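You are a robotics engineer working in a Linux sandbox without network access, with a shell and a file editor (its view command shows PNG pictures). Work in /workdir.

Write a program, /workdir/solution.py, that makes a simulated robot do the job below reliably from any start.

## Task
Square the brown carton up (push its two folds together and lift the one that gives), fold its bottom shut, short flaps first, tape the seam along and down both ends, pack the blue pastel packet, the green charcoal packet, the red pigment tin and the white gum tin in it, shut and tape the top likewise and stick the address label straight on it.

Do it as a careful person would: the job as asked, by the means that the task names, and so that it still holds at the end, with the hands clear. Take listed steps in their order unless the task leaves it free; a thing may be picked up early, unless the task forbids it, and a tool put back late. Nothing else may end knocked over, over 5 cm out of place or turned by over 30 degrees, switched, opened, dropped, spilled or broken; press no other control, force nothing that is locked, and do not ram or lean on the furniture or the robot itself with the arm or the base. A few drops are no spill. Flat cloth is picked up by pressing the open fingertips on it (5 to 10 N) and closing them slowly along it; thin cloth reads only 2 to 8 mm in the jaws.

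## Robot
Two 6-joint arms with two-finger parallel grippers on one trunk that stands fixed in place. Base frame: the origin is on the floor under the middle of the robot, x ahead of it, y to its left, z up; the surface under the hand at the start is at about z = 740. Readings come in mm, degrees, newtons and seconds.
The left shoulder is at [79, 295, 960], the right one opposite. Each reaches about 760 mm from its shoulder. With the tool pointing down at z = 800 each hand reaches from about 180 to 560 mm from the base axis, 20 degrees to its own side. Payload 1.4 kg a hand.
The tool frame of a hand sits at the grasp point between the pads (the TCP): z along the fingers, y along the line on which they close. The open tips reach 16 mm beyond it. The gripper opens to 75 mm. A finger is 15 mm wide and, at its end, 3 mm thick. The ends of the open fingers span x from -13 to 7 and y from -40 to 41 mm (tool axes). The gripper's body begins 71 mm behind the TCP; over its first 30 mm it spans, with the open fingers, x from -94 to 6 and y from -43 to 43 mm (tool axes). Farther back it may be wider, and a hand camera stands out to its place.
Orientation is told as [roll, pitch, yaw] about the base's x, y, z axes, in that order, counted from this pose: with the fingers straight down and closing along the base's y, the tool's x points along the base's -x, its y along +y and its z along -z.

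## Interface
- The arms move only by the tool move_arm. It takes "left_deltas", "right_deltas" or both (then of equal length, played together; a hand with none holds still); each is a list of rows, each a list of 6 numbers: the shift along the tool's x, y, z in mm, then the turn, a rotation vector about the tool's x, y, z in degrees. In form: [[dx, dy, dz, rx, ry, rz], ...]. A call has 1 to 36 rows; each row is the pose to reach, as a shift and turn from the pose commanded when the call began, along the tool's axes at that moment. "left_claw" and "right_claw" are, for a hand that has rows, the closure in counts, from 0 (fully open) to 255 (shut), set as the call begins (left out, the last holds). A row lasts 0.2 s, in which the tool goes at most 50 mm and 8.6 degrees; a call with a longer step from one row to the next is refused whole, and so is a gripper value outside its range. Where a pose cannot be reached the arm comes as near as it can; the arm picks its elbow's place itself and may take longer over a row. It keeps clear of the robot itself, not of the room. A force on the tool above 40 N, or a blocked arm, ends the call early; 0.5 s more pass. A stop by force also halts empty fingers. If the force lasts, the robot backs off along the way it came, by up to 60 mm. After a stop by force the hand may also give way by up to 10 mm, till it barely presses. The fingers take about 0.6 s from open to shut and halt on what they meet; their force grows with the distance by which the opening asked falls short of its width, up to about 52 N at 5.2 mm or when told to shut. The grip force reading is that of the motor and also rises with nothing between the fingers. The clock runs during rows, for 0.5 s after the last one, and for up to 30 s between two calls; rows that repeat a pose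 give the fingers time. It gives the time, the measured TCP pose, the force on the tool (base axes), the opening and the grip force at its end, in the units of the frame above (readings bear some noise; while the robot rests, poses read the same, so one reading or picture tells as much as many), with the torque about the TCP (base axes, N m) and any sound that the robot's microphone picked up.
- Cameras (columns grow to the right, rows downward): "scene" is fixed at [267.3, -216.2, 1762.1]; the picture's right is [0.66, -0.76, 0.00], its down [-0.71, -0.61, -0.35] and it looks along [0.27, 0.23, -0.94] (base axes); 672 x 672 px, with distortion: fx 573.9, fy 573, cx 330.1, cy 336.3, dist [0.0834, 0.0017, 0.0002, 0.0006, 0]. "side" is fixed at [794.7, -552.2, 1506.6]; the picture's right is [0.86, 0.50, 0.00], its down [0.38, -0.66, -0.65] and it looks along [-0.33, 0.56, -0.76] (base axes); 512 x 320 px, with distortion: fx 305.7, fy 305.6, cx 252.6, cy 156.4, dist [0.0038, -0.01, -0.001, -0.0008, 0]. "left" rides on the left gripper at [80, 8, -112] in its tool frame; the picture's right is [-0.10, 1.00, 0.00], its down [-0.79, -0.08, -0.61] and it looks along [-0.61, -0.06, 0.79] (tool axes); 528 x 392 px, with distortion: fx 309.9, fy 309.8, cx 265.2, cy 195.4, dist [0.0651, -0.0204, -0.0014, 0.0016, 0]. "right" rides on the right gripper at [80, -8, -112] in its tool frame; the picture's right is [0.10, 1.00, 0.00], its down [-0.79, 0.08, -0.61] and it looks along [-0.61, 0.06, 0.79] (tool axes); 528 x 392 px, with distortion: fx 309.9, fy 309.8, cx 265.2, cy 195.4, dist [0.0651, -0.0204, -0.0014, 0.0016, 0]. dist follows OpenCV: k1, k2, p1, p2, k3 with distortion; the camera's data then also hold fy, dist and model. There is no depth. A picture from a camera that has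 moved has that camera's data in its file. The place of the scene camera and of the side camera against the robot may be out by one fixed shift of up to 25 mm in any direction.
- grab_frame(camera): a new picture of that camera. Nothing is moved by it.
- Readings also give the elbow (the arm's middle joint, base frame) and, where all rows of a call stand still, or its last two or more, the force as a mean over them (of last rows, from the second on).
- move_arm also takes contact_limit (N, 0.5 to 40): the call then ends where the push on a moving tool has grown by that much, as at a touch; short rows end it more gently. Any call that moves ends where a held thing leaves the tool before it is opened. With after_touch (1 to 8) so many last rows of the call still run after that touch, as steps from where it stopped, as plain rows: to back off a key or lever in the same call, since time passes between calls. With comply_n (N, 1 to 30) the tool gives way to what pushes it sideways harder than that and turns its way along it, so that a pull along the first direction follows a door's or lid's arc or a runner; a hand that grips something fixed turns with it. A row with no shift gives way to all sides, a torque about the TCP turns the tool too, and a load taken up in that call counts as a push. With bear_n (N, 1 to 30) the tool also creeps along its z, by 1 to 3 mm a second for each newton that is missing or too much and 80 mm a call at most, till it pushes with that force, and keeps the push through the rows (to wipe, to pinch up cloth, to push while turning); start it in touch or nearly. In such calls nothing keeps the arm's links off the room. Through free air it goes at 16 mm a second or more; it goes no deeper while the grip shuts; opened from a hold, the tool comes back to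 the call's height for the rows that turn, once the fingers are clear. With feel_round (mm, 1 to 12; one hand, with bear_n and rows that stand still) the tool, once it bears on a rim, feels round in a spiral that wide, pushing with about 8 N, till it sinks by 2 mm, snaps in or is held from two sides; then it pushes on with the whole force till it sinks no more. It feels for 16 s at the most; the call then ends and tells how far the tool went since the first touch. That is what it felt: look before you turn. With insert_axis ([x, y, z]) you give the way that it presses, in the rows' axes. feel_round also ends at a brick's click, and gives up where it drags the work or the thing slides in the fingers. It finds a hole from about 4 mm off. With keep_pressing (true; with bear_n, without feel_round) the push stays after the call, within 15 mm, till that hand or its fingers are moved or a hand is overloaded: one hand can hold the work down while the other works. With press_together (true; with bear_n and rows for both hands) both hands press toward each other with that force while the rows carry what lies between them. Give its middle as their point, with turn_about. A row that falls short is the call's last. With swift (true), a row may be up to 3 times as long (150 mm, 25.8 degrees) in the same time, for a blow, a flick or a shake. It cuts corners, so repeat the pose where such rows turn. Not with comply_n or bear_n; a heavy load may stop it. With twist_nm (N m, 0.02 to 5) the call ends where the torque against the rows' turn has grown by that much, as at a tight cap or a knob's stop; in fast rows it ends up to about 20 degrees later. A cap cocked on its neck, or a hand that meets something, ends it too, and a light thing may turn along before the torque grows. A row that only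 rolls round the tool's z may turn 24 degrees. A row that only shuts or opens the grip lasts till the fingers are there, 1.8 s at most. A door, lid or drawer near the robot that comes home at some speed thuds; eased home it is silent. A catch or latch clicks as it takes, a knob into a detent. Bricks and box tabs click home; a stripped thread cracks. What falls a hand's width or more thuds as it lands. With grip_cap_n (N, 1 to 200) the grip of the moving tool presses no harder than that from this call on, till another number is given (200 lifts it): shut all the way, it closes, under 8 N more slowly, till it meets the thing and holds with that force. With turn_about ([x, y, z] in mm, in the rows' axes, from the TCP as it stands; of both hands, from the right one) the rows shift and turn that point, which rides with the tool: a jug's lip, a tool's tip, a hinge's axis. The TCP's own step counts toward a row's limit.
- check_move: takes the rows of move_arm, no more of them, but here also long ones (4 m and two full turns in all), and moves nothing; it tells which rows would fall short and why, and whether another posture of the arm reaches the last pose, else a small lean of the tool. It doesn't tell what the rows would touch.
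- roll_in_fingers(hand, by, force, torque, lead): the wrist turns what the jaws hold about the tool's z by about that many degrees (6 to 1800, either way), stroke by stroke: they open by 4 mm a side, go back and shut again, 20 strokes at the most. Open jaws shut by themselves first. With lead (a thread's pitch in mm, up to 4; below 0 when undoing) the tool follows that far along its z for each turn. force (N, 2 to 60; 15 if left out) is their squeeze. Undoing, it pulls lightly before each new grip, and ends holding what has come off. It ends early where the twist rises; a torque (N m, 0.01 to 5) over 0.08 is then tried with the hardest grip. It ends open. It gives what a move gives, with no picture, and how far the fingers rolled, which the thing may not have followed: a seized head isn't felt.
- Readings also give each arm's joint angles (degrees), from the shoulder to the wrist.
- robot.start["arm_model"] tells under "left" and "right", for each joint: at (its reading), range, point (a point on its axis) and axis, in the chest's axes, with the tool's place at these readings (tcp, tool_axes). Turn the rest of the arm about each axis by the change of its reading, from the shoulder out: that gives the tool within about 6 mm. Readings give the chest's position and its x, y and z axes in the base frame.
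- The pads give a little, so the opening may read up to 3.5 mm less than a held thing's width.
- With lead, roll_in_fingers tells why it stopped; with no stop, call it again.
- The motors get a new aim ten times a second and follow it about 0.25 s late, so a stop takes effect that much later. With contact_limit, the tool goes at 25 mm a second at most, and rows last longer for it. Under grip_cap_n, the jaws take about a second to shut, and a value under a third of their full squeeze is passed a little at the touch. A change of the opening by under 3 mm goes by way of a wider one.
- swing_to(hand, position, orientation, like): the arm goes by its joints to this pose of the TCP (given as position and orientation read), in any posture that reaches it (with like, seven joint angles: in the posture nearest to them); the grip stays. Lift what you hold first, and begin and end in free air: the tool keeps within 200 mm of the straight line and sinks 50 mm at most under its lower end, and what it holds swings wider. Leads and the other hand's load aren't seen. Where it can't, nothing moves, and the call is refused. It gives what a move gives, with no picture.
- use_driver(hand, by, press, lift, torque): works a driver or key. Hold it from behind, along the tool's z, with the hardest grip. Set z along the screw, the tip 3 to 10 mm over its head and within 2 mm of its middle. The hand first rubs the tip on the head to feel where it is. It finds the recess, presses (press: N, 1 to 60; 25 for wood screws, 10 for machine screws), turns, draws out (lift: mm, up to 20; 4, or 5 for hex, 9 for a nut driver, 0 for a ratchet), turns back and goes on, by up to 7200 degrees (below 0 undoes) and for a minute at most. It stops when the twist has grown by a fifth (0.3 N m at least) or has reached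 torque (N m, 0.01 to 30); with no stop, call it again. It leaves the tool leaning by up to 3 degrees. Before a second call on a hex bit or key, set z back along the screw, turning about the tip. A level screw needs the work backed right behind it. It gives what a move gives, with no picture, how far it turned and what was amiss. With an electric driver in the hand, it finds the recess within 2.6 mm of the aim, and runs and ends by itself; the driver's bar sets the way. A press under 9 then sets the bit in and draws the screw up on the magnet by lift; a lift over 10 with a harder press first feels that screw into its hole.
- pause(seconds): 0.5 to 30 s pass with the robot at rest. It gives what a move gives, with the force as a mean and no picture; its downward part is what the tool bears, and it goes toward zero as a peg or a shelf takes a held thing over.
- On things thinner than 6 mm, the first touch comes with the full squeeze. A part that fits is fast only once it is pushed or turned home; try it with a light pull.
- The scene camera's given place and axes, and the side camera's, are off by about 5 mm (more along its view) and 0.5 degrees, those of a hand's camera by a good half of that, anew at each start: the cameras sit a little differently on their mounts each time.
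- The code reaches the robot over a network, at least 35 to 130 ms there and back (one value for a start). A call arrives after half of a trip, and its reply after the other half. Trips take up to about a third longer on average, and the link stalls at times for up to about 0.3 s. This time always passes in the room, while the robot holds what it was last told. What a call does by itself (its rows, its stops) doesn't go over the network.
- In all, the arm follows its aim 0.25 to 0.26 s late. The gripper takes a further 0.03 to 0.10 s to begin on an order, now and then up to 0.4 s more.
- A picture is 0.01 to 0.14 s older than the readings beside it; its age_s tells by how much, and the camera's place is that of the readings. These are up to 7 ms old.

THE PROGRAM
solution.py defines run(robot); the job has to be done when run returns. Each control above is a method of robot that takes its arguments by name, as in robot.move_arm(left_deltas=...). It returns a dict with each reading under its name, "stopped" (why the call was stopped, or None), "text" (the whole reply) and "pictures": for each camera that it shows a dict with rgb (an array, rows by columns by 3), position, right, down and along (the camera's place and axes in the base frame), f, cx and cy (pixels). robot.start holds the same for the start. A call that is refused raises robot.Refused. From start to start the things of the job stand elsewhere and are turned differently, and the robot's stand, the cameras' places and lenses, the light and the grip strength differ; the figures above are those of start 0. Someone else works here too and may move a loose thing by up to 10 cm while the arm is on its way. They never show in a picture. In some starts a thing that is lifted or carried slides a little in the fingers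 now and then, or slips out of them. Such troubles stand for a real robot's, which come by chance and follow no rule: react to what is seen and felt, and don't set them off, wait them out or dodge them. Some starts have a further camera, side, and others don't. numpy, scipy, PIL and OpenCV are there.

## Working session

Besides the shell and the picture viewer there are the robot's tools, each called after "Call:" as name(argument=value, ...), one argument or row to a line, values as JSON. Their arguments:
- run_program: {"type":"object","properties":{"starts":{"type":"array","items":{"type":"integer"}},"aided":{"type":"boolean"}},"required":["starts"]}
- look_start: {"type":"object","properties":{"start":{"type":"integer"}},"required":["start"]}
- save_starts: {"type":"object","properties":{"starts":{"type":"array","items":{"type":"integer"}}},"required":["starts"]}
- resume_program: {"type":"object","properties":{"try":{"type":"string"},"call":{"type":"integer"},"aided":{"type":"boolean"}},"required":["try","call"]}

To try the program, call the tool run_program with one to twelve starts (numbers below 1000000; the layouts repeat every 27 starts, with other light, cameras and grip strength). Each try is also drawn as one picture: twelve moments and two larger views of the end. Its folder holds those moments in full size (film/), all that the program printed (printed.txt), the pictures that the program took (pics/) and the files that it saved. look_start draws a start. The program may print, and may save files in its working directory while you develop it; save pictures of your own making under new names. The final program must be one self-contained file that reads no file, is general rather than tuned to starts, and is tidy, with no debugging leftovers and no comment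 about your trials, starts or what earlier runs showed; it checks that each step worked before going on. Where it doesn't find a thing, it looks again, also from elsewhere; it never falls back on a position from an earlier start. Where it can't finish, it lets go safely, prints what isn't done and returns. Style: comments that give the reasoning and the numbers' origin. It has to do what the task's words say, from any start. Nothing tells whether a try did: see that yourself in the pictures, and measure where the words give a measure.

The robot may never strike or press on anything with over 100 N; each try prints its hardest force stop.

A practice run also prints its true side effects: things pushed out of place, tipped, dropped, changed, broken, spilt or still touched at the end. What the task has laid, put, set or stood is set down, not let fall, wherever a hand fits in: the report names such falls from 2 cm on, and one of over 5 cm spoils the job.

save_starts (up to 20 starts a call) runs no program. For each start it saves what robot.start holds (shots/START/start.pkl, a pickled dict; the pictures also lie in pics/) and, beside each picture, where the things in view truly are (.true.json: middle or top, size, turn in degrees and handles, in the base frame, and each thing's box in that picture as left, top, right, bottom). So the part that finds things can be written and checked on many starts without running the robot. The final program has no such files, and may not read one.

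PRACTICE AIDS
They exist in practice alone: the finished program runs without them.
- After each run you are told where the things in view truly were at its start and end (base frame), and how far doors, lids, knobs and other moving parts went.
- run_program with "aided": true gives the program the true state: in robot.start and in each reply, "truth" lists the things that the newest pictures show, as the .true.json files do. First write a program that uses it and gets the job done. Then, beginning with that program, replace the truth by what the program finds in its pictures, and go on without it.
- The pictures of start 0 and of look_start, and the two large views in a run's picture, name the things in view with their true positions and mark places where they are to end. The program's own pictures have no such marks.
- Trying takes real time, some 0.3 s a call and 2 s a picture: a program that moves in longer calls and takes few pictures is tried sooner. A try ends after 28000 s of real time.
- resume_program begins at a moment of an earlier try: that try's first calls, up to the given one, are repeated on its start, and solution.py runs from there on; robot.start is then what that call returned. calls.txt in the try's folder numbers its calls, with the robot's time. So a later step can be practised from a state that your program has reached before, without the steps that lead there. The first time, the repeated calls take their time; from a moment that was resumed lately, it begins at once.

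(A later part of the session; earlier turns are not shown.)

```bash
cd /workdir; cat src/60_scene.py src/55_choosing.py src/35_things.py; cat dev/t32.py dev/t31.py
```

```text
# ---------------------------------------------------------------- looking

# Joint angles at which an arm waits out of the way, over its own end of the table.
ASIDE = vec(-50, -12, 95, 55, 90, 0)
ORIENTATIONS = cone(-Z, 95, 13000)[0]


def patch(x, y, depth, breadth):
    """A grid of points on the table."""
    return vec(*[(x + i * depth / 2, y + j * breadth / 2, TABLE + 20) for i in (-1, 0, 1) for j in (-1, -0.3, 0.3, 1)])


# Until the things are found, the hands keep out of all the space that they might fill.
UNKNOWN_ROOM = Room([fixed(block(150, 1200, -900, 900, 0, 810)), fixed(block(500, 1200, -300, 500, 0, 830)),
                     fixed(block(640, 1200, -900, 900, 0, 1020))])
CARTON_AREA, GUN_AREA, CARD_AREA = patch(430, -200, 330, 520), patch(450, -530, 380, 200), patch(720, -260, 160, 640)
NEAR_GOODS_AREA, FAR_GOODS_AREA = patch(400, 170, 320, 520), patch(620, 100, 300, 460)
WHOLE_TABLE = [("left", NEAR_GOODS_AREA), ("left", FAR_GOODS_AREA), ("right", CARTON_AREA), ("right", GUN_AREA)]


def resting(build, height=0, shape=()):
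    return Thing(build, ((TABLE + height) * Z, np.eye(3)), shape)


# What is searched for: a sample of the thing, and the headings that it may have.
SOUGHT = {"carton": (resting(lying_carton_parts, 0, [FLAT_CORNER] + [0] * 8), np.arange(-150, -29, 4)),
          "gun": (resting(gun_parts, GUN_HEIGHT), np.arange(-60, 90, 5)),
          "label": (resting(label_parts, 75), np.arange(-175, 0, 6)),
          **{name: (resting(build), np.arange(0, 180, 10) if "packet" in name else [0]) for name, build in GOODS.items()}}


def upright(thing):
    return thing.axes[2, 2] > 0.7


def toppled(tin):
    """The ways in which a tin might lie on its side, about where it is thought to stand."""
    radius, _, middle = tin.parts()[0].shape.half
    return [Thing(tin.build, (tin.place + radius * Z - middle * axes[:, 2], axes)) for axes in rz(np.arange(0, 360, 30)) @ about(1, 90)]


def sliding(thing, shift, turn):
    """The spread of a thing that can only slide and turn on the table."""
    return np.r_[shift, shift, 0, 0, 0, turn, np.zeros(len(thing.shape))]


# A thing in the fingers: its name, the thing as it lay before, the fingertips' pose on it and the width between them.
Held = namedtuple("Held", "name thing grasp width")


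class Scene:
    """The robot and all that it knows of the table."""

    def __init__(self, robot):
        self.body = Body(robot)
        self.eyes = Eyes(self.body.arms)
        self.things = {}
        self.turned_over = False
        self.packed = {}            # the goods that are in the carton, with their places in its axes
        self.in_hand = {}           # for each hand that holds a thing, the Held
        self.lost = {}              # for each hand that has lost a thing, the Held and where the hand was
        self.carton_doubts = []     # other states in which the carton may be, if the present step goes wrong
        self.gun_home = None        # the pose in which the gun lay when it was first taken
        self.dabbing = None         # the right hand's axes for pressing on the label
        self.edges = None           # x of the table's front edge, y of its left edge
        self.rng = np.random.default_rng(0)
        self.first_views = {hand: self.view_of(hand, robot.start) for hand in HANDS}

    def parts(self, *without):
        return [part for name, thing in self.things.items() if name not in without for part in thing.parts()]

    def room(self, *without):
        return Room(self.parts(*without))

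    def view_of(self, hand, reply):
        body = self.body
        # The other arm is masked out, but not what it holds.
        bare = copy(body.arms[other(hand)])
        bare.held = NOTHING
        return View(reply["pictures"][hand], body.arms[hand], body.q(hand), body.opening(hand), bare.balls(body.q(other(hand))))

    def picture(self, hand):
        return self.view_of(hand, self.body.robot.grab_frame(camera=hand))

    def vantage(self, hand, points, room, distances=(230, 420), unlike=()):
        """A free posture, not far off, from which the camera sees the points, and differently from earlier views."""
        body, lens, n = self.body, copy(self.first_views[hand]), len(ORIENTATIONS)
        lens.free = lens.hand_mask(body.opening(hand) + 5) == 0
        arm, axes = body.arms[hand], ORIENTATIONS @ MOUNT[hand][1]
        # The lower half of the picture is mostly filled by the fingers.
        sight = apply(axes, unit(self.rng.uniform((-0.3, -0.4, 1), (0.3, -0.05, 1), (n, 3))))
        eye = points.mean(0) - sight * self.rng.uniform(*distances, (n, 1))
        q, margin = arm.joints(eye + apply(ORIENTATIONS, arm.point - MOUNT[hand][0]), ORIENTATIONS)
        q, eye, axes, sight = (a[(margin > 4) & (sight[:, 2] < -0.45)] for a in (q, eye, axes, sight))
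        seen = lens.shows(*lens.project((ORIGIN, np.eye(3)), (points - eye[:, None]) @ axes))
        merit = -0.5 * sight[:, 2] - np.abs(q - body.drives[hand].aim).max(1) / 250
        if unlike:
            merit += np.min([norm(sight - unit(points.mean(0) - self.eyes.camera(view)[0])).clip(max=0.7)
                             + (norm((q - view.q)[:, :5]) / 60 + 2 * (view.hand != hand)).clip(max=1.3)
                             for view in unlike], 0)
        free = body.gap_function(hand, room, body.drives[other(hand)].aim)
        others = body.arms[other(hand)].balls(body.q(other(hand)))
        best = np.argsort(-merit - 3 * seen.mean(1))[:500]
        best = best[free(q[best]) > 30][:120]
        if not len(best):
            raise GiveUp(f"the {hand} hand finds no place to look from")
        rays = points[:, None] + np.linspace(0.12, 0.9, 14)[:, None] * (eye[best, None, None] - points[:, None])
        clear = (room.gaps(rays, 0).min(-1) > 6) & (ball_gap((rays, np.zeros(14)), others) > 10)
        return q[best[np.argmax(merit[best] + 3 * (seen[best] & clear).mean(1))]]

    def look(self, hand, points, room=None, **wishes):
        room = room or self.room()
        for tries_left in (2, 1, 0):
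            try:
                self.body.travel({hand: self.vantage(hand, points, room, **wishes)}, room)
                return self.picture(hand)
            except GiveUp:
                if not tries_left:
                    raise

    def holds(self, hand):
        # The pads give, so the opening reads up to 3.5 mm less than the width.  A stop can leave empty jaws at any width.
        return -7 < self.body.opening(hand) - self.in_hand[hand].width < 4 and self.body.reply[hand + "_gripper_force"] > 4

    def check_hold(self, hand):
        if not self.holds(hand):
            raise GiveUp(f"the {self.in_hand[hand].name} is not in the fingers")

    def hover(self, name, hand, grasp, height):
        """Bring the open hand to so high over a grasp of a thing, till its camera agrees to within a few mm."""
        for _ in range(4):
            before = self.things[name]
            if not self.confirm(name, hand):
                raise GiveUp(f"the {name} was no longer in its place")
            place, axes = chained(self.things[name].pose, grasp)
            if norm(self.things[name].place - before.place) < 5 and self.things[name].share > 0.55:
                break
            self.body.move({hand: Goal(place + height * Z, axes)}, rows=2)
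        return place, axes

    def step_aside(self, *hands):
        self.body.travel({hand: ASIDE for hand in hands}, self.room())

    def search(self, name, views, learn=False, spread=(7, 5), fallen=False):
        """The thing as a search of the whole table finds it, or None if the views do not show it."""
        sample, yaws = SOUGHT[name]
        spread = sliding(sample, spread[0], spread[1] * (len(yaws) > 1))
        for guess, score in candidates(self.eyes, views, sample, yaws, self.edges, self.parts(name)):
            found = self.eyes.fit(guess, views, spread, learn) if score > 0.3 else guess
            if fallen and "tin" in name and score > 0.3 and found.share < 0.66:
                # A single picture cannot tell a lying tin from a standing one whose outline is partly hidden.
                lying = [self.eyes.fit(tin, views[-3:], sliding(tin, 7, 12)) for tin in toppled(guess) if len(views) > 1]
                found = max([found, *lying], key=lambda tin: tin.share - 0.1 * (not upright(tin)))
            # The plainer its colours stand out, the more of its outline may be hidden.
            if found.share + score / 5 > 0.58:
                return found
        return None

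    def hunt(self, name, views, areas, room=None, **wishes):
        """Search the views for a thing, then further ones of the (hand, area)s till it shows."""
        for hand, area in [*areas, (None, None)]:
            found = views and self.search(name, views, **wishes)
            if found:
                self.things[name] = found
                return
            if hand:
                self.body.travel({other(hand): ASIDE}, room or self.room())
                views.append(self.look(hand, area, room, distances=(280, 480), unlike=views))
        raise GiveUp(f"the {name} was not found")

    def confirm(self, name, *hands):
        """Take a thing's place anew from where the hands are.  False if it had to be looked for from elsewhere."""
        old, views = self.things[name], [self.picture(hand) for hand in hands]
        # Half of a straight outline still fits after a shift along it; of a round one, hardly any does.
        least = 0.25 if old.faint else 0.38 if "tin" in name else 0.5
        found = self.eyes.fit(old, views, sliding(old, 5, 0 if "tin" in name and upright(old) else 4), least=0.8 * least)
        if found.share > least and norm(found.place - old.place) < 14:
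            self.things[name], found.faint = found, old.faint
            return True
        corners = outline_of(old)
        around = patch(*corners.mean(0)[:2], *(np.ptp(corners, axis=0)[:2] + 160))
        views.append(self.look(hands[-1], around, unlike=views))
        self.hunt(name, views, [(hands[0], around), *WHOLE_TABLE], fallen=True)
        self.things[name].faint = norm(self.things[name].place - old.place) < 14
        return False


def survey(scene):
    """Find everything, from postures that differ enough to tell the arms' errors as well."""
    views = list(scene.first_views.values())
    for hand, areas in (("right", [CARTON_AREA] * 3 + [FAR_GOODS_AREA, CARTON_AREA, CARTON_AREA, GUN_AREA, GUN_AREA]),
                        ("left", [NEAR_GOODS_AREA, FAR_GOODS_AREA] * 2 + [CARTON_AREA] * 4)):
        scene.body.travel({other(hand): ASIDE}, UNKNOWN_ROOM)
        for area in areas:
            views.append(scene.look(hand, area, UNKNOWN_ROOM, distances=(330, 520), unlike=views))
    interpret(scene, views)


def find_card(scene, views):
    """The instruction card, which is only an obstacle.  Sunlight can look as white, so the back right alone is searched."""
    back_right, yaws = (scene.edges[0] + 330, 80), np.arange(-111, -68, 3)
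    for hand in (*HANDS[::-1], None):
        feet = candidates(scene.eyes, views, resting(card_foot_parts), yaws, back_right, scene.parts(), 6)
        fits = [scene.eyes.fit(Thing(card_face_parts, foot.pose), views, sliding(foot, 20, 3), least=0.3) for foot, _ in feet]
        found = max(fits, key=lambda fit: fit.share)
        if found.share > 0.38 or not hand:
            return Thing(card_parts, found.pose)
        scene.body.travel({other(hand): ASIDE}, UNKNOWN_ROOM)
        views.append(scene.look(hand, CARD_AREA, UNKNOWN_ROOM, distances=(330, 520), unlike=views))


def interpret(scene, views):
    eyes, things = scene.eyes, scene.things
    # The flat carton is large enough to be found while the cameras' poses are still some degrees off.
    scene.edges = table_edges(eyes, views)[0] + 15, 600
    scene.hunt("carton", views, [("left", CARTON_AREA), ("right", CARTON_AREA)], UNKNOWN_ROOM, learn=True, spread=(20, 5))
    scene.edges = table_edges(eyes, views)
    scene.hunt("gun", views, [("right", GUN_AREA)] * 2, UNKNOWN_ROOM, learn=True)
    things["card"] = find_card(scene, views)
    elsewhere = [("left", FAR_GOODS_AREA), ("left", NEAR_GOODS_AREA), ("right", FAR_GOODS_AREA), ("right", CARTON_AREA)]
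    scene.hunt("label", views, elsewhere, UNKNOWN_ROOM, learn=True)
    things["feeder"] = Thing(feeder_parts, chained(things["label"].pose, inverse(LABEL_ON_FEEDER)))
    for name in GOODS:
        scene.hunt(name, views, elsewhere, UNKNOWN_ROOM)
    things["carton"] = eyes.fit(things["carton"], views, sliding(things["carton"], 5, 2))


# ---------------------------------------------------------------- choosing postures

def cone(direction, spread, count=9000):
    """Orientations whose fingers point within so many degrees of a direction, and a liking that is -1 at the rim."""
    share, round_it, roll = np.random.default_rng(0).random((3, count))
    return axes_from(direction, vec(1, 2, 3)) @ rz(360 * round_it) @ about(0, spread * share ** 0.5) @ rz(360 * roll), -share


def flat_on(choices, normal):
    """The orientations of a cone, rolled so that both open fingertips touch a face; those side by side are liked best."""
    axes, liking = choices
    fingers = axes[:, :, 2]
    across = unit(np.cross(fingers, normal))
    across *= np.sign((across * axes[:, :, 1]).sum(1))[:, None]
    return np.stack([np.cross(across, fingers), across, fingers], -1), liking - (across[:, 2] / 0.3) ** 2


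def grid(*values):
    return [a.ravel() for a in np.meshgrid(*values, indexing="ij")]


def ease(arm, places, axes, room, opening=0, touching=False):
    """How well the arm takes poses: 0 at best, down to -2 near its limits or the room, and -inf beyond them."""
    q, margin = arm.joints(places, axes)
    able = margin > 1
    centres, radii = arm.balls(q[able], opening)
    # The hand is placed by its tip, so more clearance is wanted the farther a part is from that.
    wanted = np.minimum(1 + 0.06 * norm(centres - arm.pose(q[able])[0][:, None]), 12)
    spare = (room.gaps(centres, radii) / wanted)[:, touching * TIP_BALLS:].min(-1) - 1
    score = np.full(margin.shape, -np.inf)
    score[able] = np.where(spare > 0, np.minimum(margin[able] / 10, 1) + np.minimum(spare, 1) - 2, -np.inf)
    return score


def best_of(scores, what):
    if not np.isfinite(scores).any():
        raise GiveUp(f"no posture was found to {what}")
    return np.unravel_index(np.argmax(scores), np.shape(scores))


def steer(arm, places, rooms, cones):
    """Orientations, as steady as may be, in which the fingertips alone touch each of the places in turn."""
    layers = []
    for place, room, (choices, liking) in zip(places, rooms, cones):
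        score = ease(arm, place, choices, room, touching=True) + liking
        best_of(score, f"bring the {arm.hand} fingertips to {place.round()}")
        kept = np.argsort(-score)[:min(900, np.isfinite(score).sum())]
        # A turn of 10 degrees between two places, of the tool or of the wrist's joints, weighs as much as 0.3 of ease.
        marks = np.c_[2 * choices[kept].reshape(-1, 9), arm.joints(place, choices[kept])[0][:, 3:] / 45]
        total, source = score[kept], None
        if layers:
            before = layers[-1]
            steps = before[2][:, None] - cdist(before[1], marks, "sqeuclidean")
            total, source = total + steps.max(0), steps.argmax(0)
        layers.append((choices[kept], marks, total, source))
    k, way = np.argmax(layers[-1][2]), []
    for kept, _, _, source in layers[::-1]:
        way.insert(0, kept[k])
        k = None if source is None else source[k]
    return way


def fence(place, away):
    """A wall through the place that keeps a hand from going the given (level) way, where the other hand works."""
    return Part(block(0, 200, -150, 150, -500, 600), (place, rz(heading(away))), None)


# The carton's own axes: x along the long walls, y from the front wall to the back wall, z from the
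# bottom to the top.  The sizes are inner ones, as the walls hinge at their inner faces.
LENGTH, WIDTH, HEIGHT, BOARD, FLAP = 240.0, 170.0, 101.0, 3.5, 86.0
FLAT_CORNER = 2.0


def carton_side(length, hinge, slit):
    half = length / 2
    return (block(-half, half, -BOARD / 2, BOARD / 2, -hinge, hinge), hinge,
            block(slit - half, half - slit, -BOARD / 2, BOARD / 2, 0, FLAP))


# Front, right, back, left.  The short flaps hinge one board lower, so that the long ones lie on them.
SIDES = [carton_side(LENGTH, HEIGHT / 2, 4), carton_side(WIDTH, HEIGHT / 2 - BOARD, 3)] * 2
CORNER, BOTTOM, TOP = 0, slice(1, 5), slice(5, 9)


def carton_parts(pose, shape):
    """shape: the angle between the front and left walls, then the folds of the bottom and the top flaps."""
    corner = shape[CORNER]
    end = WIDTH / 2 * vec(*cs(corner), 0)
    walls = ((-end, 0), (LENGTH / 2 * X, corner), (end, 180), (-LENGTH / 2 * X, 180 + corner))
    parts = []
    for (middle, angle), (wall, hinge, flap), bottom, top in zip(walls, SIDES, shape[BOTTOM], shape[TOP]):
        R = rz(angle)
        frame = chained(pose, (middle - BOARD / 2 * R[:, 1], R))
        parts += [Part(wall, frame, "brown"),
                  Part(flap, chained(frame, (-hinge * Z, about(0, bottom + 180))), "brown"),
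                  Part(flap, chained(frame, (hinge * Z, about(0, -top))), "brown")]
    return parts


def lying_carton_parts(pose, shape):
    """The carton on its front wall.  The pose is that wall's middle on the table, x toward the right fold."""
    upright = chained(pose, (BOARD * Z, about(0, 90)))
    return carton_parts(chained(upright, (WIDTH / 2 * vec(*cs(shape[CORNER]), 0), np.eye(3))), shape)


def rigid(*pieces):
    """The build function of a thing made of fixed (shape, colour) pieces."""
    return lambda pose, shape: [Part(piece, pose, colour) for piece, colour in pieces]


# The goods, each from the middle of its foot; x runs along a packet.
GOODS = {"blue packet": rigid((block(-50, 50, -27, 27, 0, 24), "blue")),
         "green packet": rigid((block(-55, 55, -17, 17, 0, 22), "green")),
         "red tin": rigid((drum(0, 0, 24, 0, 42), None), (drum(0, 0, 23, 0, 29), "red"), (drum(0, 0, 24, 29, 41), "red"),
                          (drum(0, 0, 18.5, 41.8, 42.2), "white")),
         "white tin": rigid((drum(0, 0, 21, 0, 36), "pale"), (drum(0, 0, 21, 35.6, 36), "white"))}
# The tape gun, from the middle of its roller: x from the handle to the nose, z up as it lies on its side.
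gun_parts = rigid((block(-295, -168, 23, 44, -14.5, 14.5), "red"), (drum(-107, 60.5, 54, -24, 24), "orange"),
                  (drum(-107, 60.5, 37, 24, 24.4), "red"), (drum(-107, 60.5, 37, -24.4, -24), "red"),
                  (drum(0, 0, 11, 25, 25.4), "black"), (drum(0, 0, 11, -25.4, -25), "black"),
                  (block(-60, 12, -12, 30, -26, 26), None), (block(-185, -160, 40, 80, -29, -20), None))
GUN_HEIGHT = 29
# What shows only when the gun is held up: the steel plate on which it lies, and the tape round the roller.
gun_underside_parts = rigid((Prism([(-183, 15), (0, -6), (4, 2), (-75, 77), (-183, 77)], -29, -26), "pale"),
                            (Prism([(-53, 60), (-10.5, -6.5), (-5, -11.5), (3, -12), (10, -7), (12, 2)], -24, 24), "orange"))
# The label from its middle, and the feeder from the middle of its foot; y runs from the label's free end.
LABEL = block(-38, 38, -57, 57, -0.3, 0.3)
label_parts = rigid((LABEL, "white"))
# From close by, a label that fills the picture no longer looks whiter than the rest.
near_label_parts = rigid((LABEL, "pale"))
feeder_parts = rigid((block(-58, 58, -50, 58, 0, 74), "black"))
LABEL_ON_FEEDER = (vec(0, -26, 75), np.eye(3))
# The instruction card, from the middle of its lower edge: a strip along that edge, its face, and with room for its stand.
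card_foot_parts = rigid((block(-210, 210, 0, 50, 0, 2), "white"))


def card_face_parts(pose, shape):
    return [Part(block(-210, 210, 0, 2, 0, 305), chained(pose, (ORIGIN, about(0, -30))), "white")]


def card_parts(pose, shape):
    return [Part(block(-213, 213, -3, 30, 0, 305), card_face_parts(pose, shape)[0].pose, None)]
exec(open('/workdir/dev/new.py').read())
for run,t0,t1 in(('082_start61',320,400),('082_start61',430,500),('082_start65',278,310),('074_start35',420,515),('074_start51',330,420),('075_start51',330,435),('076_start51',430,550),('081_start42',875,904)):
    V,T=saved(run); V=[(v[0],loads(v[2])) for v in V if t0<v[0]<t1 and 'find_carton' in v[1]]
    s=ck(run,'00'); 
    for n in(2,4,8):
        if n>len(V): continue
        v,err,cov,things=V[n-1][1]; s.things=things; s.eyes.cov=cov
        for h in HANDS: s.eyes.arms[h].errors=err[h]
        views=[x[1][0] for x in V[:n]]; g=things['carton']; t=time.time(); o=[]
        for c,score in candidates(s.eyes,views,g,np.arange(-88,89,8),s.edges,s.parts('carton'),2):
            f=s.eyes.fit(c,views,np.r_[20,20,0,0,0,8,10,np.zeros(4),np.full(4,15)]); o.append('%s %d sc %.2f -> %s %d c %d sh %.2f'%(I(c.place[:2]),heading(c.axes[:,0]),score,I(f.place[:2]),heading(f.axes[:,0]),f.shape[0],f.share))
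        print(run,n,'guess',I(g.place),*o,'%.1fs'%(time.time()-t),sep=' | ')
    print('   truth at end',T['brown carton inside top']['centre'],T['brown carton']['yaw'])
import glob,re,sys,numpy as np
rows=[]
for d in sorted(sum([glob.glob('/workdir/runs/%s_start*'%a) for a in sys.argv[1:]],[])):
    L=open(d+'/log.txt',errors='ignore').read().split('\n'); M=[l for l in open(d+'/moves.txt') if l.split()[1].startswith('crease<')]
    last=None
    for i,l in enumerate(L):
        m=re.match(r'(\S+) fit (\d+) share (\S+) \[.*\] \[(.*)\]\s*$',l)
        if m and len(m[4].split())==9 and (not last or last[0]!=m[1] or float(m[3])>last[1]): last=(m[1],float(m[3]),[float(x) for x in m[4].split()])
        if '> crease' in l:
            t=float(l.split()[0]); sh=last[2]
            mv=[x for x in M if t<float(x.split()[0])<t+60]; mv=[x for x in mv if float(x.split()[0])<float(mv[0].split()[0])+16]
            E=np.array([[list(map(int,e.split(','))) for e in re.findall(r' e (\S+)',x)] for x in mv])
            if not len(E): continue
            short=max(sh[6],sh[8])<70
            rows.append((short,sh[1]>45,sh[0],d[-11:],t,np.linalg.norm(E,axis=2).max(1).round().astype(int)[:9],E[:,:,2].max(),E[:4,:,2].min()))
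for s in(1,0):
  for top in(0,1):
    R=[r for r in rows if r[0]==s and r[1]==top]; A=np.array([np.pad(r[5],(0,9-len(r[5]))) for r in R]); print('short' if s else 'long','top' if top else 'bottom',len(R),'median',np.median(A,0),'90%',np.percentile(A,90,0).round())
    if s and not top: print(' '.join('%.1f:%d'%(r[2],r[6]) for r in sorted(R,key=lambda r:r[2])))
    for r in R:
        if r[5].max()>29: print('  ',*r[2:])
```

```bash
cd /workdir; sed -i '/truth at end/d' dev/t32.py; (timeout 500 python dev/t32.py > /tmp/t32.txt 2>&1 &) ; cat src/50_motion.py
```

```text
# ---------------------------------------------------------------- moving

class GiveUp(Exception):
    """A step could not be done."""


def fixed(shape):
    return Part(shape, (ORIGIN, np.eye(3)), None)


class Room:
    """What the arms must keep clear of, as boxes."""

    # The robot's own bench, which carries the arms, and the space over it that the robot guards:
    # with room to spare, and as closely as check_move shows it.
    BENCH = fixed(block(-200, 170, -390, 390, 0, 919))
    WIDE_GUARD = [fixed(block(-200, 110, -120, 120, 0, 1050))]
    CLOSE_GUARD = [fixed(block(-200, 10, -150, 150, 0, 1150)), fixed(block(5, 115, 245, 355, 0, 1030))]

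    def __init__(self, parts, guard=WIDE_GUARD):
        parts = [self.BENCH, *guard, *parts]
        self.axes = np.hstack([part.pose[1] for part in parts]).astype(np.float32)
        self.middles = np.hstack([part.pose[0] @ part.pose[1] + part.shape.middle for part in parts]).astype(np.float32)
        self.halves = np.hstack([part.shape.half for part in parts]).astype(np.float32)

    def gaps(self, centres, radii):
        """Distance of each ball from the nearest box or the table."""
        over = np.abs(centres.astype(np.float32) @ self.axes - self.middles) - self.halves
        x, y, z = (np.maximum(over[..., k::3], 0) for k in range(3))
        return np.minimum(np.sqrt((x * x + y * y + z * z).min(-1)), centres[..., 2] - TABLE) - radii


def ball_gap(a, b):
    """Least distance between two sets of balls."""
    squares = (a[0] ** 2).sum(-1)[..., :, None] + (b[0] ** 2).sum(-1)[..., None, :] - 2 * a[0] @ transposed(b[0])
    return (np.sqrt(np.maximum(squares, 0)) - a[1][:, None] - b[1]).min((-1, -2))


def other(hand):
    return HANDS[hand == "left"]


# About how many mm the hand's farthest point goes for a degree of each joint.
SWEEP = vec(8, 8, 7, 4.5, 3.5, 2)
# The joints' stiffness in N m per degree, their friction in degrees (a fixed part and a part per N m),
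# and how far they sink for each N m of gravity; all from comparing commands with readings.
STIFFNESS = np.radians(vec(80, 80, 80, 10, 10, 10))
FRICTION, FRICTION_RISE = vec(0.33, 0.16, 0.56, 0.8, 0.85, 0.85), vec(0.13, 0.18, 0.13, 1, 1, 1)
SINKING = vec(0, 0.035, 0.05, 0.1, 0.65, 0.3)
# A row may go 50 mm and 8.6 degrees.
ROW_SHIFT, ROW_TURN, MOST_ROWS = 46, 8.1, 36

Goal = namedtuple("Goal", "place axes force", defaults=(None, ORIGIN))


def between(a, b, n):
    return a + np.outer(np.arange(1, n + 1) / n, b - a)


def find_way(start, end, gap, margin):
    """Postures from start to end, joined by straight lines on which gap(postures) stays over the margin.

    Near an end that is itself closer than that, no more is asked than to draw away.
    """
    ends = np.array([start, end])
    at_ends = gap(ends) - 1.5

    def distance(a, b):
        return norm((a - b) * SWEEP)

    def free_part(a, b):
        way = between(a, b, int(distance(a, b) / 18) + 1)
        need = np.minimum(margin, (at_ends + 0.12 * distance(way[:, None], ends)).min(1))
        return way[:np.r_[gap(way) < need, True].argmax()], len(way)

    def free(a, b):
        way, n = free_part(a, b)
        return len(way) == n

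    if free(start, end):
        return [end]
    rng = np.random.default_rng(0)
    trees = [[start], [end]]
    parents = [[-1], [-1]]

    def grow(k, target):
        i = int(np.argmin(distance(np.array(trees[k]), target)))
        way, n = free_part(trees[k][i], target)
        for q in way[::-4][::-1]:
            trees[k].append(q)
            parents[k].append(i)
            i = len(trees[k]) - 1
        return i, len(way) == n

    def branch(k, i):
        return [] if i < 0 else branch(k, parents[k][i]) + [trees[k][i]]

    for count in range(600):
        k = count % 2
        target = trees[k][rng.integers(len(trees[k]))] + rng.normal(0, 18, 6) - vec(0, 8, 0, 0, 0, 0)
        i = grow(k, target.clip(RANGE[:, 0] + 2, RANGE[:, 1] - 2))[0]
        j, met = grow(1 - k, trees[k][i])
        if met:
            way = (branch(k, i) + branch(1 - k, j)[-2::-1])[::1 - 2 * k]
            break
    else:
        return None
    for sweep in range(3):
        if sweep:
            way = [start, *np.vstack([between(a, b, 5) for a, b in zip(way, way[1:])])]
        short, i = [way[0]], 0
        while i < len(way) - 1:
            i = next((j for j in range(len(way) - 1, i + 1, -1) if free(way[i], way[j])), i + 1)
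            short.append(way[i])
        way = short
    return way[1:]


class Drive:
    """What one arm has been told, and the allowance for its soft, sticking joints."""

    def __init__(self, arm, q):
        self.arm = arm
        self.aim = q                    # the joint readings that are wanted
        self.sent = q                   # the joint angles that are commanded
        self.force = ORIGIN             # the wanted push on the work
        self.sense = np.zeros(6)        # the way in which each joint moved last
        self.trim = np.zeros(6)
        self.sure = True                # whether the robot is known to count from the same command
        # Learnt for each joint: the error of FRICTION as a share of it, and a fixed offset.
        self.learnt = np.zeros((6, 2))
        self.doubt = np.tile(np.diag([0.2, 0.3]) ** 2, (6, 1, 1))

    def allowances(self, q, force):
        """The lead that holds posture and force, and the further lead that overcomes friction."""
        c = nominal_chain(self.arm.hand, q)
        bare, loaded = gravity_torques(c, NO_LOAD), gravity_torques(c, self.arm.load)
        push = torques(c, c.place + c.axes @ self.arm.point, force)
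        lead = (push + bare - loaded) / STIFFNESS - SINKING * bare + self.learnt[:, 1] + self.trim
        return lead, (FRICTION + FRICTION_RISE * np.abs(loaded - push)) * (1 + self.learnt[:, 0])

    def commands(self, qs, forces):
        lead, friction = self.allowances(qs, forces)
        senses = []
        for step in np.diff(np.vstack([self.aim, qs]), axis=0):
            self.sense = np.where(np.abs(step) > 0.02, np.sign(step), self.sense)
            senses.append(self.sense)
        self.aim, self.force = qs[-1], forces[-1]
        return (qs + lead + friction * senses).clip(RANGE[:, 0] + 0.3, RANGE[:, 1] - 0.3)

    def learn(self, q, moved):
        """One Kalman step for each joint that has come to rest after a clear move through free air."""
        row = np.c_[self.sense * self.allowances(q, ORIGIN)[1], np.ones(6)] * moved[:, None]
        self.doubt = self.doubt + np.diag([0.02, 0.04]) ** 2
        gain = apply(self.doubt, row)
        gain /= ((gain * row).sum(1) + 0.25 ** 2)[:, None]
        self.learnt += gain * (self.aim - q).clip(-3, 3)[:, None]
        self.doubt = self.doubt - gain[:, :, None] * (row[:, None, :] @ self.doubt)

    def felt(self, q):
        """The push on the work, from how far the joints lag behind their commands."""
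        c = nominal_chain(self.arm.hand, q)
        lead, friction = self.allowances(q, ORIGIN)
        J = np.cross(c.hinges, c.place + c.axes @ self.arm.point - c.points) / 1000 / STIFFNESS[:, None]
        return np.linalg.lstsq(J / friction[:, None], (self.sent - q - lead) / friction, rcond=None)[0]


class Body:
    """The two arms, moved by goals for their true tool poses."""

    def __init__(self, robot):
        self.robot, self.reply = robot, robot.start
        self.arms = {hand: Arm(hand) for hand in HANDS}
        self.drives = {hand: Drive(self.arms[hand], self.q(hand)) for hand in HANDS}
        self.heard = []

    def q(self, hand):
        return np.array(self.reply[hand + "_joint angles"], float)[JOINTS]

    def pose(self, hand):
        return self.arms[hand].pose(self.q(hand))

    def aim(self, hand):
        return Goal(*self.arms[hand].pose(self.drives[hand].aim), self.drives[hand].force)

    def felt(self, hand):
        return self.drives[hand].felt(self.q(hand))

    def opening(self, hand):
        return self.reply[hand + "_opening"]

    def note(self, reply):
        self.reply = reply
        self.heard += re.findall("rip|snap", str(reply.get("heard", "")))

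    def wait(self, seconds):
        self.note(self.robot.pause(seconds=seconds))

    def send(self, commands, openings=None, **options):
        """Play rows of commanded joint angles.  False if the robot ended the move early."""
        ways = {hand: np.vstack([self.drives[hand].sent, qs]) for hand, qs in commands.items()}
        splits = 1
        for hand, way in ways.items():
            c = nominal_chain(hand, way)
            steps = pose_step((c.place[:-1], c.axes[:-1]), (c.place[1:], c.axes[1:]))
            splits = np.maximum(splits, np.ceil(np.maximum(norm(steps[:, :3]) / ROW_SHIFT, norm(steps[:, 3:]) / ROW_TURN)))
        ways = {hand: np.vstack([between(a, b, int(n)) for a, b, n in zip(way, way[1:], splits)])
                for hand, way in ways.items()}
        for hand, opening in (openings or {}).items():
            self.arms[hand].opening = max(opening, 0)
            options[hand + "_claw"] = int(round(255 * (1 - np.clip(opening, 0, 75) / 75)))
        for first in range(0, int(splits.sum()), MOST_ROWS):
            for hand, way in ways.items():
                rows, drive = way[first:first + MOST_ROWS], self.drives[hand]
                options[hand + "_deltas"] = pose_step(nominal_chain(hand, drive.sent), nominal_chain(hand, rows)).tolist()
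                drive.sent = rows[-1]
            self.note(self.robot.move_arm(**options))
            if self.reply["stopped"] or any("out of reach" in key for key in self.reply):
                # From here on the robot counts from about where the hands are.
                for hand, drive in self.drives.items():
                    drive.sure = False
                    if hand in ways or self.reply["stopped"]:
                        drive.aim = drive.sent = self.q(hand)
                        drive.force, drive.trim = ORIGIN, np.zeros(6)
                return False
        return True

    def agree(self, hand):
        """Rows count from the last command, which a stop leaves in doubt.  A swing is given outright and ends that."""
        drive = self.drives[hand]
        place, axes = nominal_chain(hand, drive.sent)[:2]
        angles = Rotation.from_matrix(axes @ DOWN).as_euler("xyz", degrees=True)
        with suppress(self.robot.Refused):
            self.note(self.robot.swing_to(hand=hand, position=place.tolist(), orientation=angles.tolist(),
                                          like=np.insert(drive.sent, 2, 0).tolist()))
            drive.sure = not self.reply["stopped"]

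    def allowed(self, hand, goals):
        """Whether the robot would take a hand through the goals, with the other arm standing as it does."""
        drive = copy(self.drives[hand])
        places, axes, forces = map(np.array, zip(*goals))
        commands = drive.commands(self.arms[hand].joints(places, axes)[0], forces)
        rows = pose_step(nominal_chain(hand, drive.sent), nominal_chain(hand, commands))
        return "other arm" not in self.robot.check_move(**{hand + "_deltas": rows.tolist()})["text"]

    def play(self, ways, openings=None, **options):
        """Follow, for each hand, rows of (wanted joint readings, wanted push); the shorter way waits at its end."""
        n = max(len(qs) for qs, _ in ways.values())
        padded = {hand: [np.pad(rows, ((0, n - len(rows)), (0, 0)), "edge") for rows in way] for hand, way in ways.items()}
        return self.send({hand: self.drives[hand].commands(*way) for hand, way in padded.items()}, openings, **options)

    def move(self, goals, openings=None, step=25, rows=1, rest=0, **options):
        """Straight lines through each hand's goals, all hands keeping in step.

        A line takes at least so many rows, none longer than step; rest adds rows that stand still.
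        """
        goals = {hand: [way] if isinstance(way, Goal) else list(way) for hand, way in goals.items()}
        last = {hand: self.aim(hand) for hand in goals}
        lines = {hand: [] for hand in goals}
        for stage in zip(*goals.values()):
            stage = {hand: goal._replace(axes=last[hand].axes) if goal.axes is None else goal
                     for hand, goal in zip(goals, stage)}
            steps = {hand: pose_step(last[hand], goal) for hand, goal in stage.items()}
            n = int(np.ceil(max(rows, *(max(norm(s[:3]) / step, norm(s[3:]) / 7) for s in steps.values()))))
            for hand, goal in stage.items():
                lines[hand].append((*stepped(last[hand], between(np.zeros(6), steps[hand], n)),
                                    between(last[hand].force, goal.force, n)))
            last = stage
        ways = {}
        for hand, line in lines.items():
            places, axes, forces = (np.concatenate(column + (column[-1][-1:],) * rest) for column in zip(*line))
            qs, margins = self.arms[hand].joints(places, axes)
            if margins.min() < -8:
                raise GiveUp(f"the {hand} hand cannot reach {places[margins.argmin()].round()}")
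            ways[hand] = qs.clip(RANGE[:, 0], RANGE[:, 1]), forces
        if not self.play(ways, openings, **options) and self.reply["stopped"]:
            raise GiveUp("a move was stopped: " + self.reply["stopped"])

    def grip(self, hand, opening, rows=3, **options):
        return self.send({hand: [self.drives[hand].sent] * rows}, {hand: opening}, **options)

    def settle(self, *hands, within=1.5):
        """Take out what is left between aim and reading, in free air."""
        for _ in range(3):
            commands = {}
            for hand in hands:
                drive = self.drives[hand]
                miss = drive.aim - self.q(hand)
                if norm(self.aim(hand).place - self.pose(hand)[0]) > within or np.abs(miss).max() > 1:
                    far = np.abs(miss) * SWEEP > 0.8
                    drive.trim = drive.trim + far * miss * np.where(np.sign(miss) == drive.sense, 0.9, 0.3)
                    drive.sense = np.where(far, np.sign(miss), drive.sense)
                    commands[hand] = drive.commands(np.tile(drive.aim, (2, 1)), np.tile(drive.force, (2, 1)))
            if not commands:
                return
            self.send(commands)

    def gap_function(self, hand, room, beside):
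        """How near postures of one arm come to the room and to the other arm at the posture beside."""
        others = self.arms[other(hand)].balls(beside)

        def gap(qs):
            balls = self.arms[hand].balls(qs)
            # The robot keeps its arms 25 to 50 mm apart, so that distance counts for less.
            return np.minimum(room.gaps(*balls).min(-1), 0.4 * (ball_gap(balls, others) - 12))
        return gap

    def paced(self, hand, way):
        """Rows along a chain of postures, slower at its corners so that they are not cut."""
        rows = []
        for a, b in zip([self.drives[hand].aim, *way], way):
            fine = nominal_chain(hand, np.vstack([a, between(a, b, 8)]))
            steps = pose_step((fine.place[:-1], fine.axes[:-1]), (fine.place[1:], fine.axes[1:]))
            n = int(8 * max(norm(steps[:, :3]).max() / 43, norm(steps[:, 3:]).max() / 7.6)) + 1
            rows.append(a + np.outer(np.r_[np.arange(0.5, n), n] / n, b - a))
        return np.vstack(rows)

    def travel(self, targets, room, openings=None, margin=20):
        """Take the hands through free air to postures or goals, together where that is safe."""
        targets = {hand: self.arms[hand].joints(*target[:2])[0] if isinstance(target, Goal) else target
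                   for hand, target in targets.items()}
        targets = {hand: q.clip(RANGE[:, 0] + 0.5, RANGE[:, 1] - 0.5) for hand, q in targets.items()
                   if hand in (openings or {}) or np.abs(q - self.drives[hand].aim).max() > 0.1}
        for hand in targets:
            if not self.drives[hand].sure:
                self.agree(hand)
        if not targets:
            return
        for hand, opening in (openings or {}).items():
            if opening < self.arms[hand].opening - 30:
                self.grip(hand, opening, rows=1)
            self.arms[hand].opening = max(opening, self.arms[hand].opening)
        for order in (list(targets), list(targets)[::-1])[:len(targets)]:
            now, ways = {hand: self.drives[hand].aim for hand in HANDS}, {}
            for hand in order:
                gap = self.gap_function(hand, room, now[other(hand)])
                way = gap(targets[hand]) > -4 and find_way(now[hand], targets[hand], gap, margin)
                if not way:
                    break
                ways[hand], now[hand] = self.paced(hand, way), targets[hand]
            else:
                break
        else:
            raise GiveUp("no free way for the " + " and ".join(targets) + " hand")
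        if len(ways) == 2:
            # The second hand sets off as early as it can without meeting the first.
            first, second = order
            for delay in (*range(0, len(ways[first]), 3), len(ways[first])):
                late = np.vstack([np.tile(self.drives[second].aim, (delay, 1)), ways[second]])
                n = max(len(late), len(ways[first]))
                both = [self.arms[hand].balls(np.pad(qs, ((0, n - len(qs)), (0, 0)), "edge"))
                        for hand, qs in ((first, ways[first]), (second, late))]
                gaps = ball_gap(*both)
                if gaps.min() > min(65, gaps[0] - 3, gaps[-1] - 3):
                    break
            ways[second] = late
        for hand in ways:
            self.drives[hand].trim = np.zeros(6)
        if self.play({hand: (qs, np.zeros((len(qs), 3))) for hand, qs in ways.items()}, openings):
            for hand, qs in ways.items():
                self.drives[hand].learn(self.q(hand), np.abs(qs[-1] - qs[max(0, len(qs) - 6)]) > 1.5)
        elif self.reply["stopped"]:
            # An arm that strains to lift a load the last bit of the way is taken to be blocked.
            if max(np.abs(self.q(hand) - q).max() for hand, q in targets.items()) > 5:
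                raise GiveUp("a move through free air was stopped")
        elif margin > 25:
            raise GiveUp("the robot refuses the way")
        else:
            self.travel(targets, room, openings, margin + 20)

    def carry_low(self, hand, goal, room):
        """Take what the hand holds to above the goal, no higher than needed, so that a slip would do no harm."""
        here, gap = self.aim(hand), self.gap_function(hand, room, self.drives[other(hand)].aim)
        for rise in (16, 35, 60, 100):
            level = max(goal.place[2] + rise, here.place[2])
            start, end = (Goal(vec(*pose.place[:2], level), pose.axes) for pose in (here, goal))
            q, margin = self.arms[hand].joints(*poses_between(start, end, 30))
            if margin.min() > 0 and gap(q).min() > min(8, gap(q[[0, -1]]).min() - 1):
                return self.move({hand: [start, end]}, step=25)
        self.move({hand: Goal(here.place + 40 * Z)})
        self.travel({hand: Goal(goal.place + 55 * Z, goal.axes)}, room)
```

```bash
cd /workdir; cp -r src src_bak_1135; cat /tmp/t32.txt; python dev/t31.py 082 | head -20; cat src/65_places.py | head -30
```

```text
082_start61 | 2 | guess | 390,-139,876 | 458,-240 -48 sc 0.13 -> 458,-240 -48 c 87 sh 0.00 | 282,-300 -88 sc 0.13 -> 282,-300 -88 c 87 sh 0.00 | 0.7s
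082_start61 | 4 | guess | 390,-139,876 | 450,-232 -48 sc 0.13 -> 450,-232 -48 c 87 sh 0.00 | 318,-360 -48 sc 0.12 -> 317,-355 -48 c 87 sh 0.54 | 1.8s
082_start61 | 2 | guess | 390,-139,876 | 378,-340 -72 sc 0.14 -> 378,-340 -72 c 87 sh 0.00 | 202,-396 -72 sc 0.14 -> 202,-396 -72 c 87 sh 0.00 | 0.6s
082_start61 | 4 | guess | 390,-139,876 | 458,-236 -48 sc 0.12 -> 458,-236 -48 c 87 sh 0.00 | 206,-408 -72 sc 0.12 -> 206,-408 -72 c 87 sh 0.00 | 1.8s
082_start65 | 2 | guess | 403,-114,876 | 438,-108 -86 sc 0.19 -> 429,-106 -80 c 83 sh 0.44 | 442,-148 -78 sc 0.18 -> 430,-110 -79 c 82 sh 0.39 | 0.7s
082_start65 | 4 | guess | 403,-114,876 | 434,-116 -78 sc 0.15 -> 429,-108 -81 c 84 sh 0.48 | 442,-156 -78 sc 0.13 -> 429,-109 -81 c 84 sh 0.42 | 1.8s
074_start35 | 2 | guess | 397,-121,876 | 334,-164 -168 sc 0.19 -> 325,-157 -173 c 91 sh 0.28 | 470,-212 -32 sc 0.18 -> 470,-212 -32 c 87 sh 0.00 | 0.7s
074_start35 | 4 | guess | 397,-121,876 | 402,-152 -104 sc 0.15 -> 391,-181 -99 c 103 sh 0.26 | 494,-220 -16 sc 0.13 -> 494,-220 -16 c 87 sh 0.00 | 1.7s
074_start35 | 8 | guess | 397,-121,876 | 390,-168 -88 sc 0.17 -> 363,-194 -80 c 87 sh 0.42 | 334,-516 -176 sc 0.16 -> 334,-516 -176 c 87 sh 0.00 | 2.7s
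074_start51 | 2 | guess | 404,-90,876 | 422,-180 -9 sc 0.08 -> 422,-180 -9 c 80 sh 0.00 | 222,-760 -89 sc 0.08 -> 222,-760 -89 c 80 sh 0.00 | 0.4s
074_start51 | 4 | guess | 404,-90,876 | 542,-48 -169 sc 0.09 -> 542,-48 -169 c 80 sh 0.00 | 414,-92 -33 sc 0.09 -> 414,-92 -33 c 80 sh 0.00 | 1.8s
074_start51 | 8 | guess | 404,-90,876 | 726,480 -1 sc 0.08 -> 726,480 -1 c 80 sh 0.00 | 222,-760 -89 sc 0.08 -> 222,-760 -89 c 80 sh 0.00 | 1.1s
Traceback (most recent call last):
  File "/workdir/dev/t32.py", line 4, in <module>
    s=ck(run,'00');
  File "<string>", line 24, in ck
IndexError: list index out of range
short bottom 13 median [ 4. 13. 11. 11. 13. 12. 11.  6.  7.] 90% [ 5. 15. 16. 12. 24. 18. 14.  9.  9.]
84.9:39 85.1:5 85.2:2 86.0:2 87.1:7 87.2:1 87.5:1 87.6:0 87.7:3 88.0:7 88.2:1 88.6:0 88.7:3
   87.1 082_start61 289.7 [ 4 15 31 37 35 19 41] 7 -14
   84.9 082_start65 253.1 [ 5 14 11 12 26 47] 39 -4
short top 11 median [ 2. 11.  8.  7.  9. 10. 12.  6.  7.] 90% [ 4. 12. 11.  9.  9. 11. 14.  9.  9.]
long bottom 11 median [3. 7. 7. 9. 6. 8. 7. 8. 0.] 90% [ 5.  9. 10. 10.  8. 11.  9.  9.  0.]
long top 12 median [ 4.   8.   8.   6.5  9.  14.5  7.5  6.5  0. ] 90% [ 5. 10. 11.  9. 10. 20.  9.  9.  0.]


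# ---------------------------------------------------------------- where to work

def free_plan(outlines, edges=(0, 1000)):
    """A function that tells how far points are from the convex hulls of the outlines and from the table's edges."""
    free = ((PLAN[..., 0] > edges[0]) & (PLAN[..., 1] < edges[1])).astype(np.uint8)
    for points in outlines:
        cv2.fillConvexPoly(free, cv2.convexHull(((points - PLAN[0, 0])[:, 1::-1] / CELL).round().astype(np.int32)), 0)
    distances = CELL * cv2.distanceTransform(free, cv2.DIST_L2, 5).clip(max=1000)

    def gap(points):
        cells = ((points - PLAN[0, 0])[..., :2] / CELL).round().astype(int).clip(0, np.array(free.shape) - 1)
        return distances[cells[..., 0], cells[..., 1]]
    return gap


def on_table(x, y, yaw):
    return np.stack(np.broadcast_arrays(x, y, TABLE), -1), rz(yaw)


def carried(pose, points):
    return pose[0][..., None, :] + points @ transposed(pose[1])


# The outline of the flat carton, and of that with room for a fingertip beside each fold.
FLAT_OUTLINE = vec(*[(x, y, 0) for x in np.linspace(-120, 290, 18) for y in (-137, 137)],
                   *[(x, y, 0) for x in (-120, 290) for y in np.linspace(-137, 137, 12)])
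SQUARING_OUTLINE = np.vstack([FLAT_OUTLINE, [(x, y, 0) for x in (-175, 325) for y in (-40, 0, 40)]])
FOOTPRINT = block(-124, 124, -89, 89, 0, 1).corners
```

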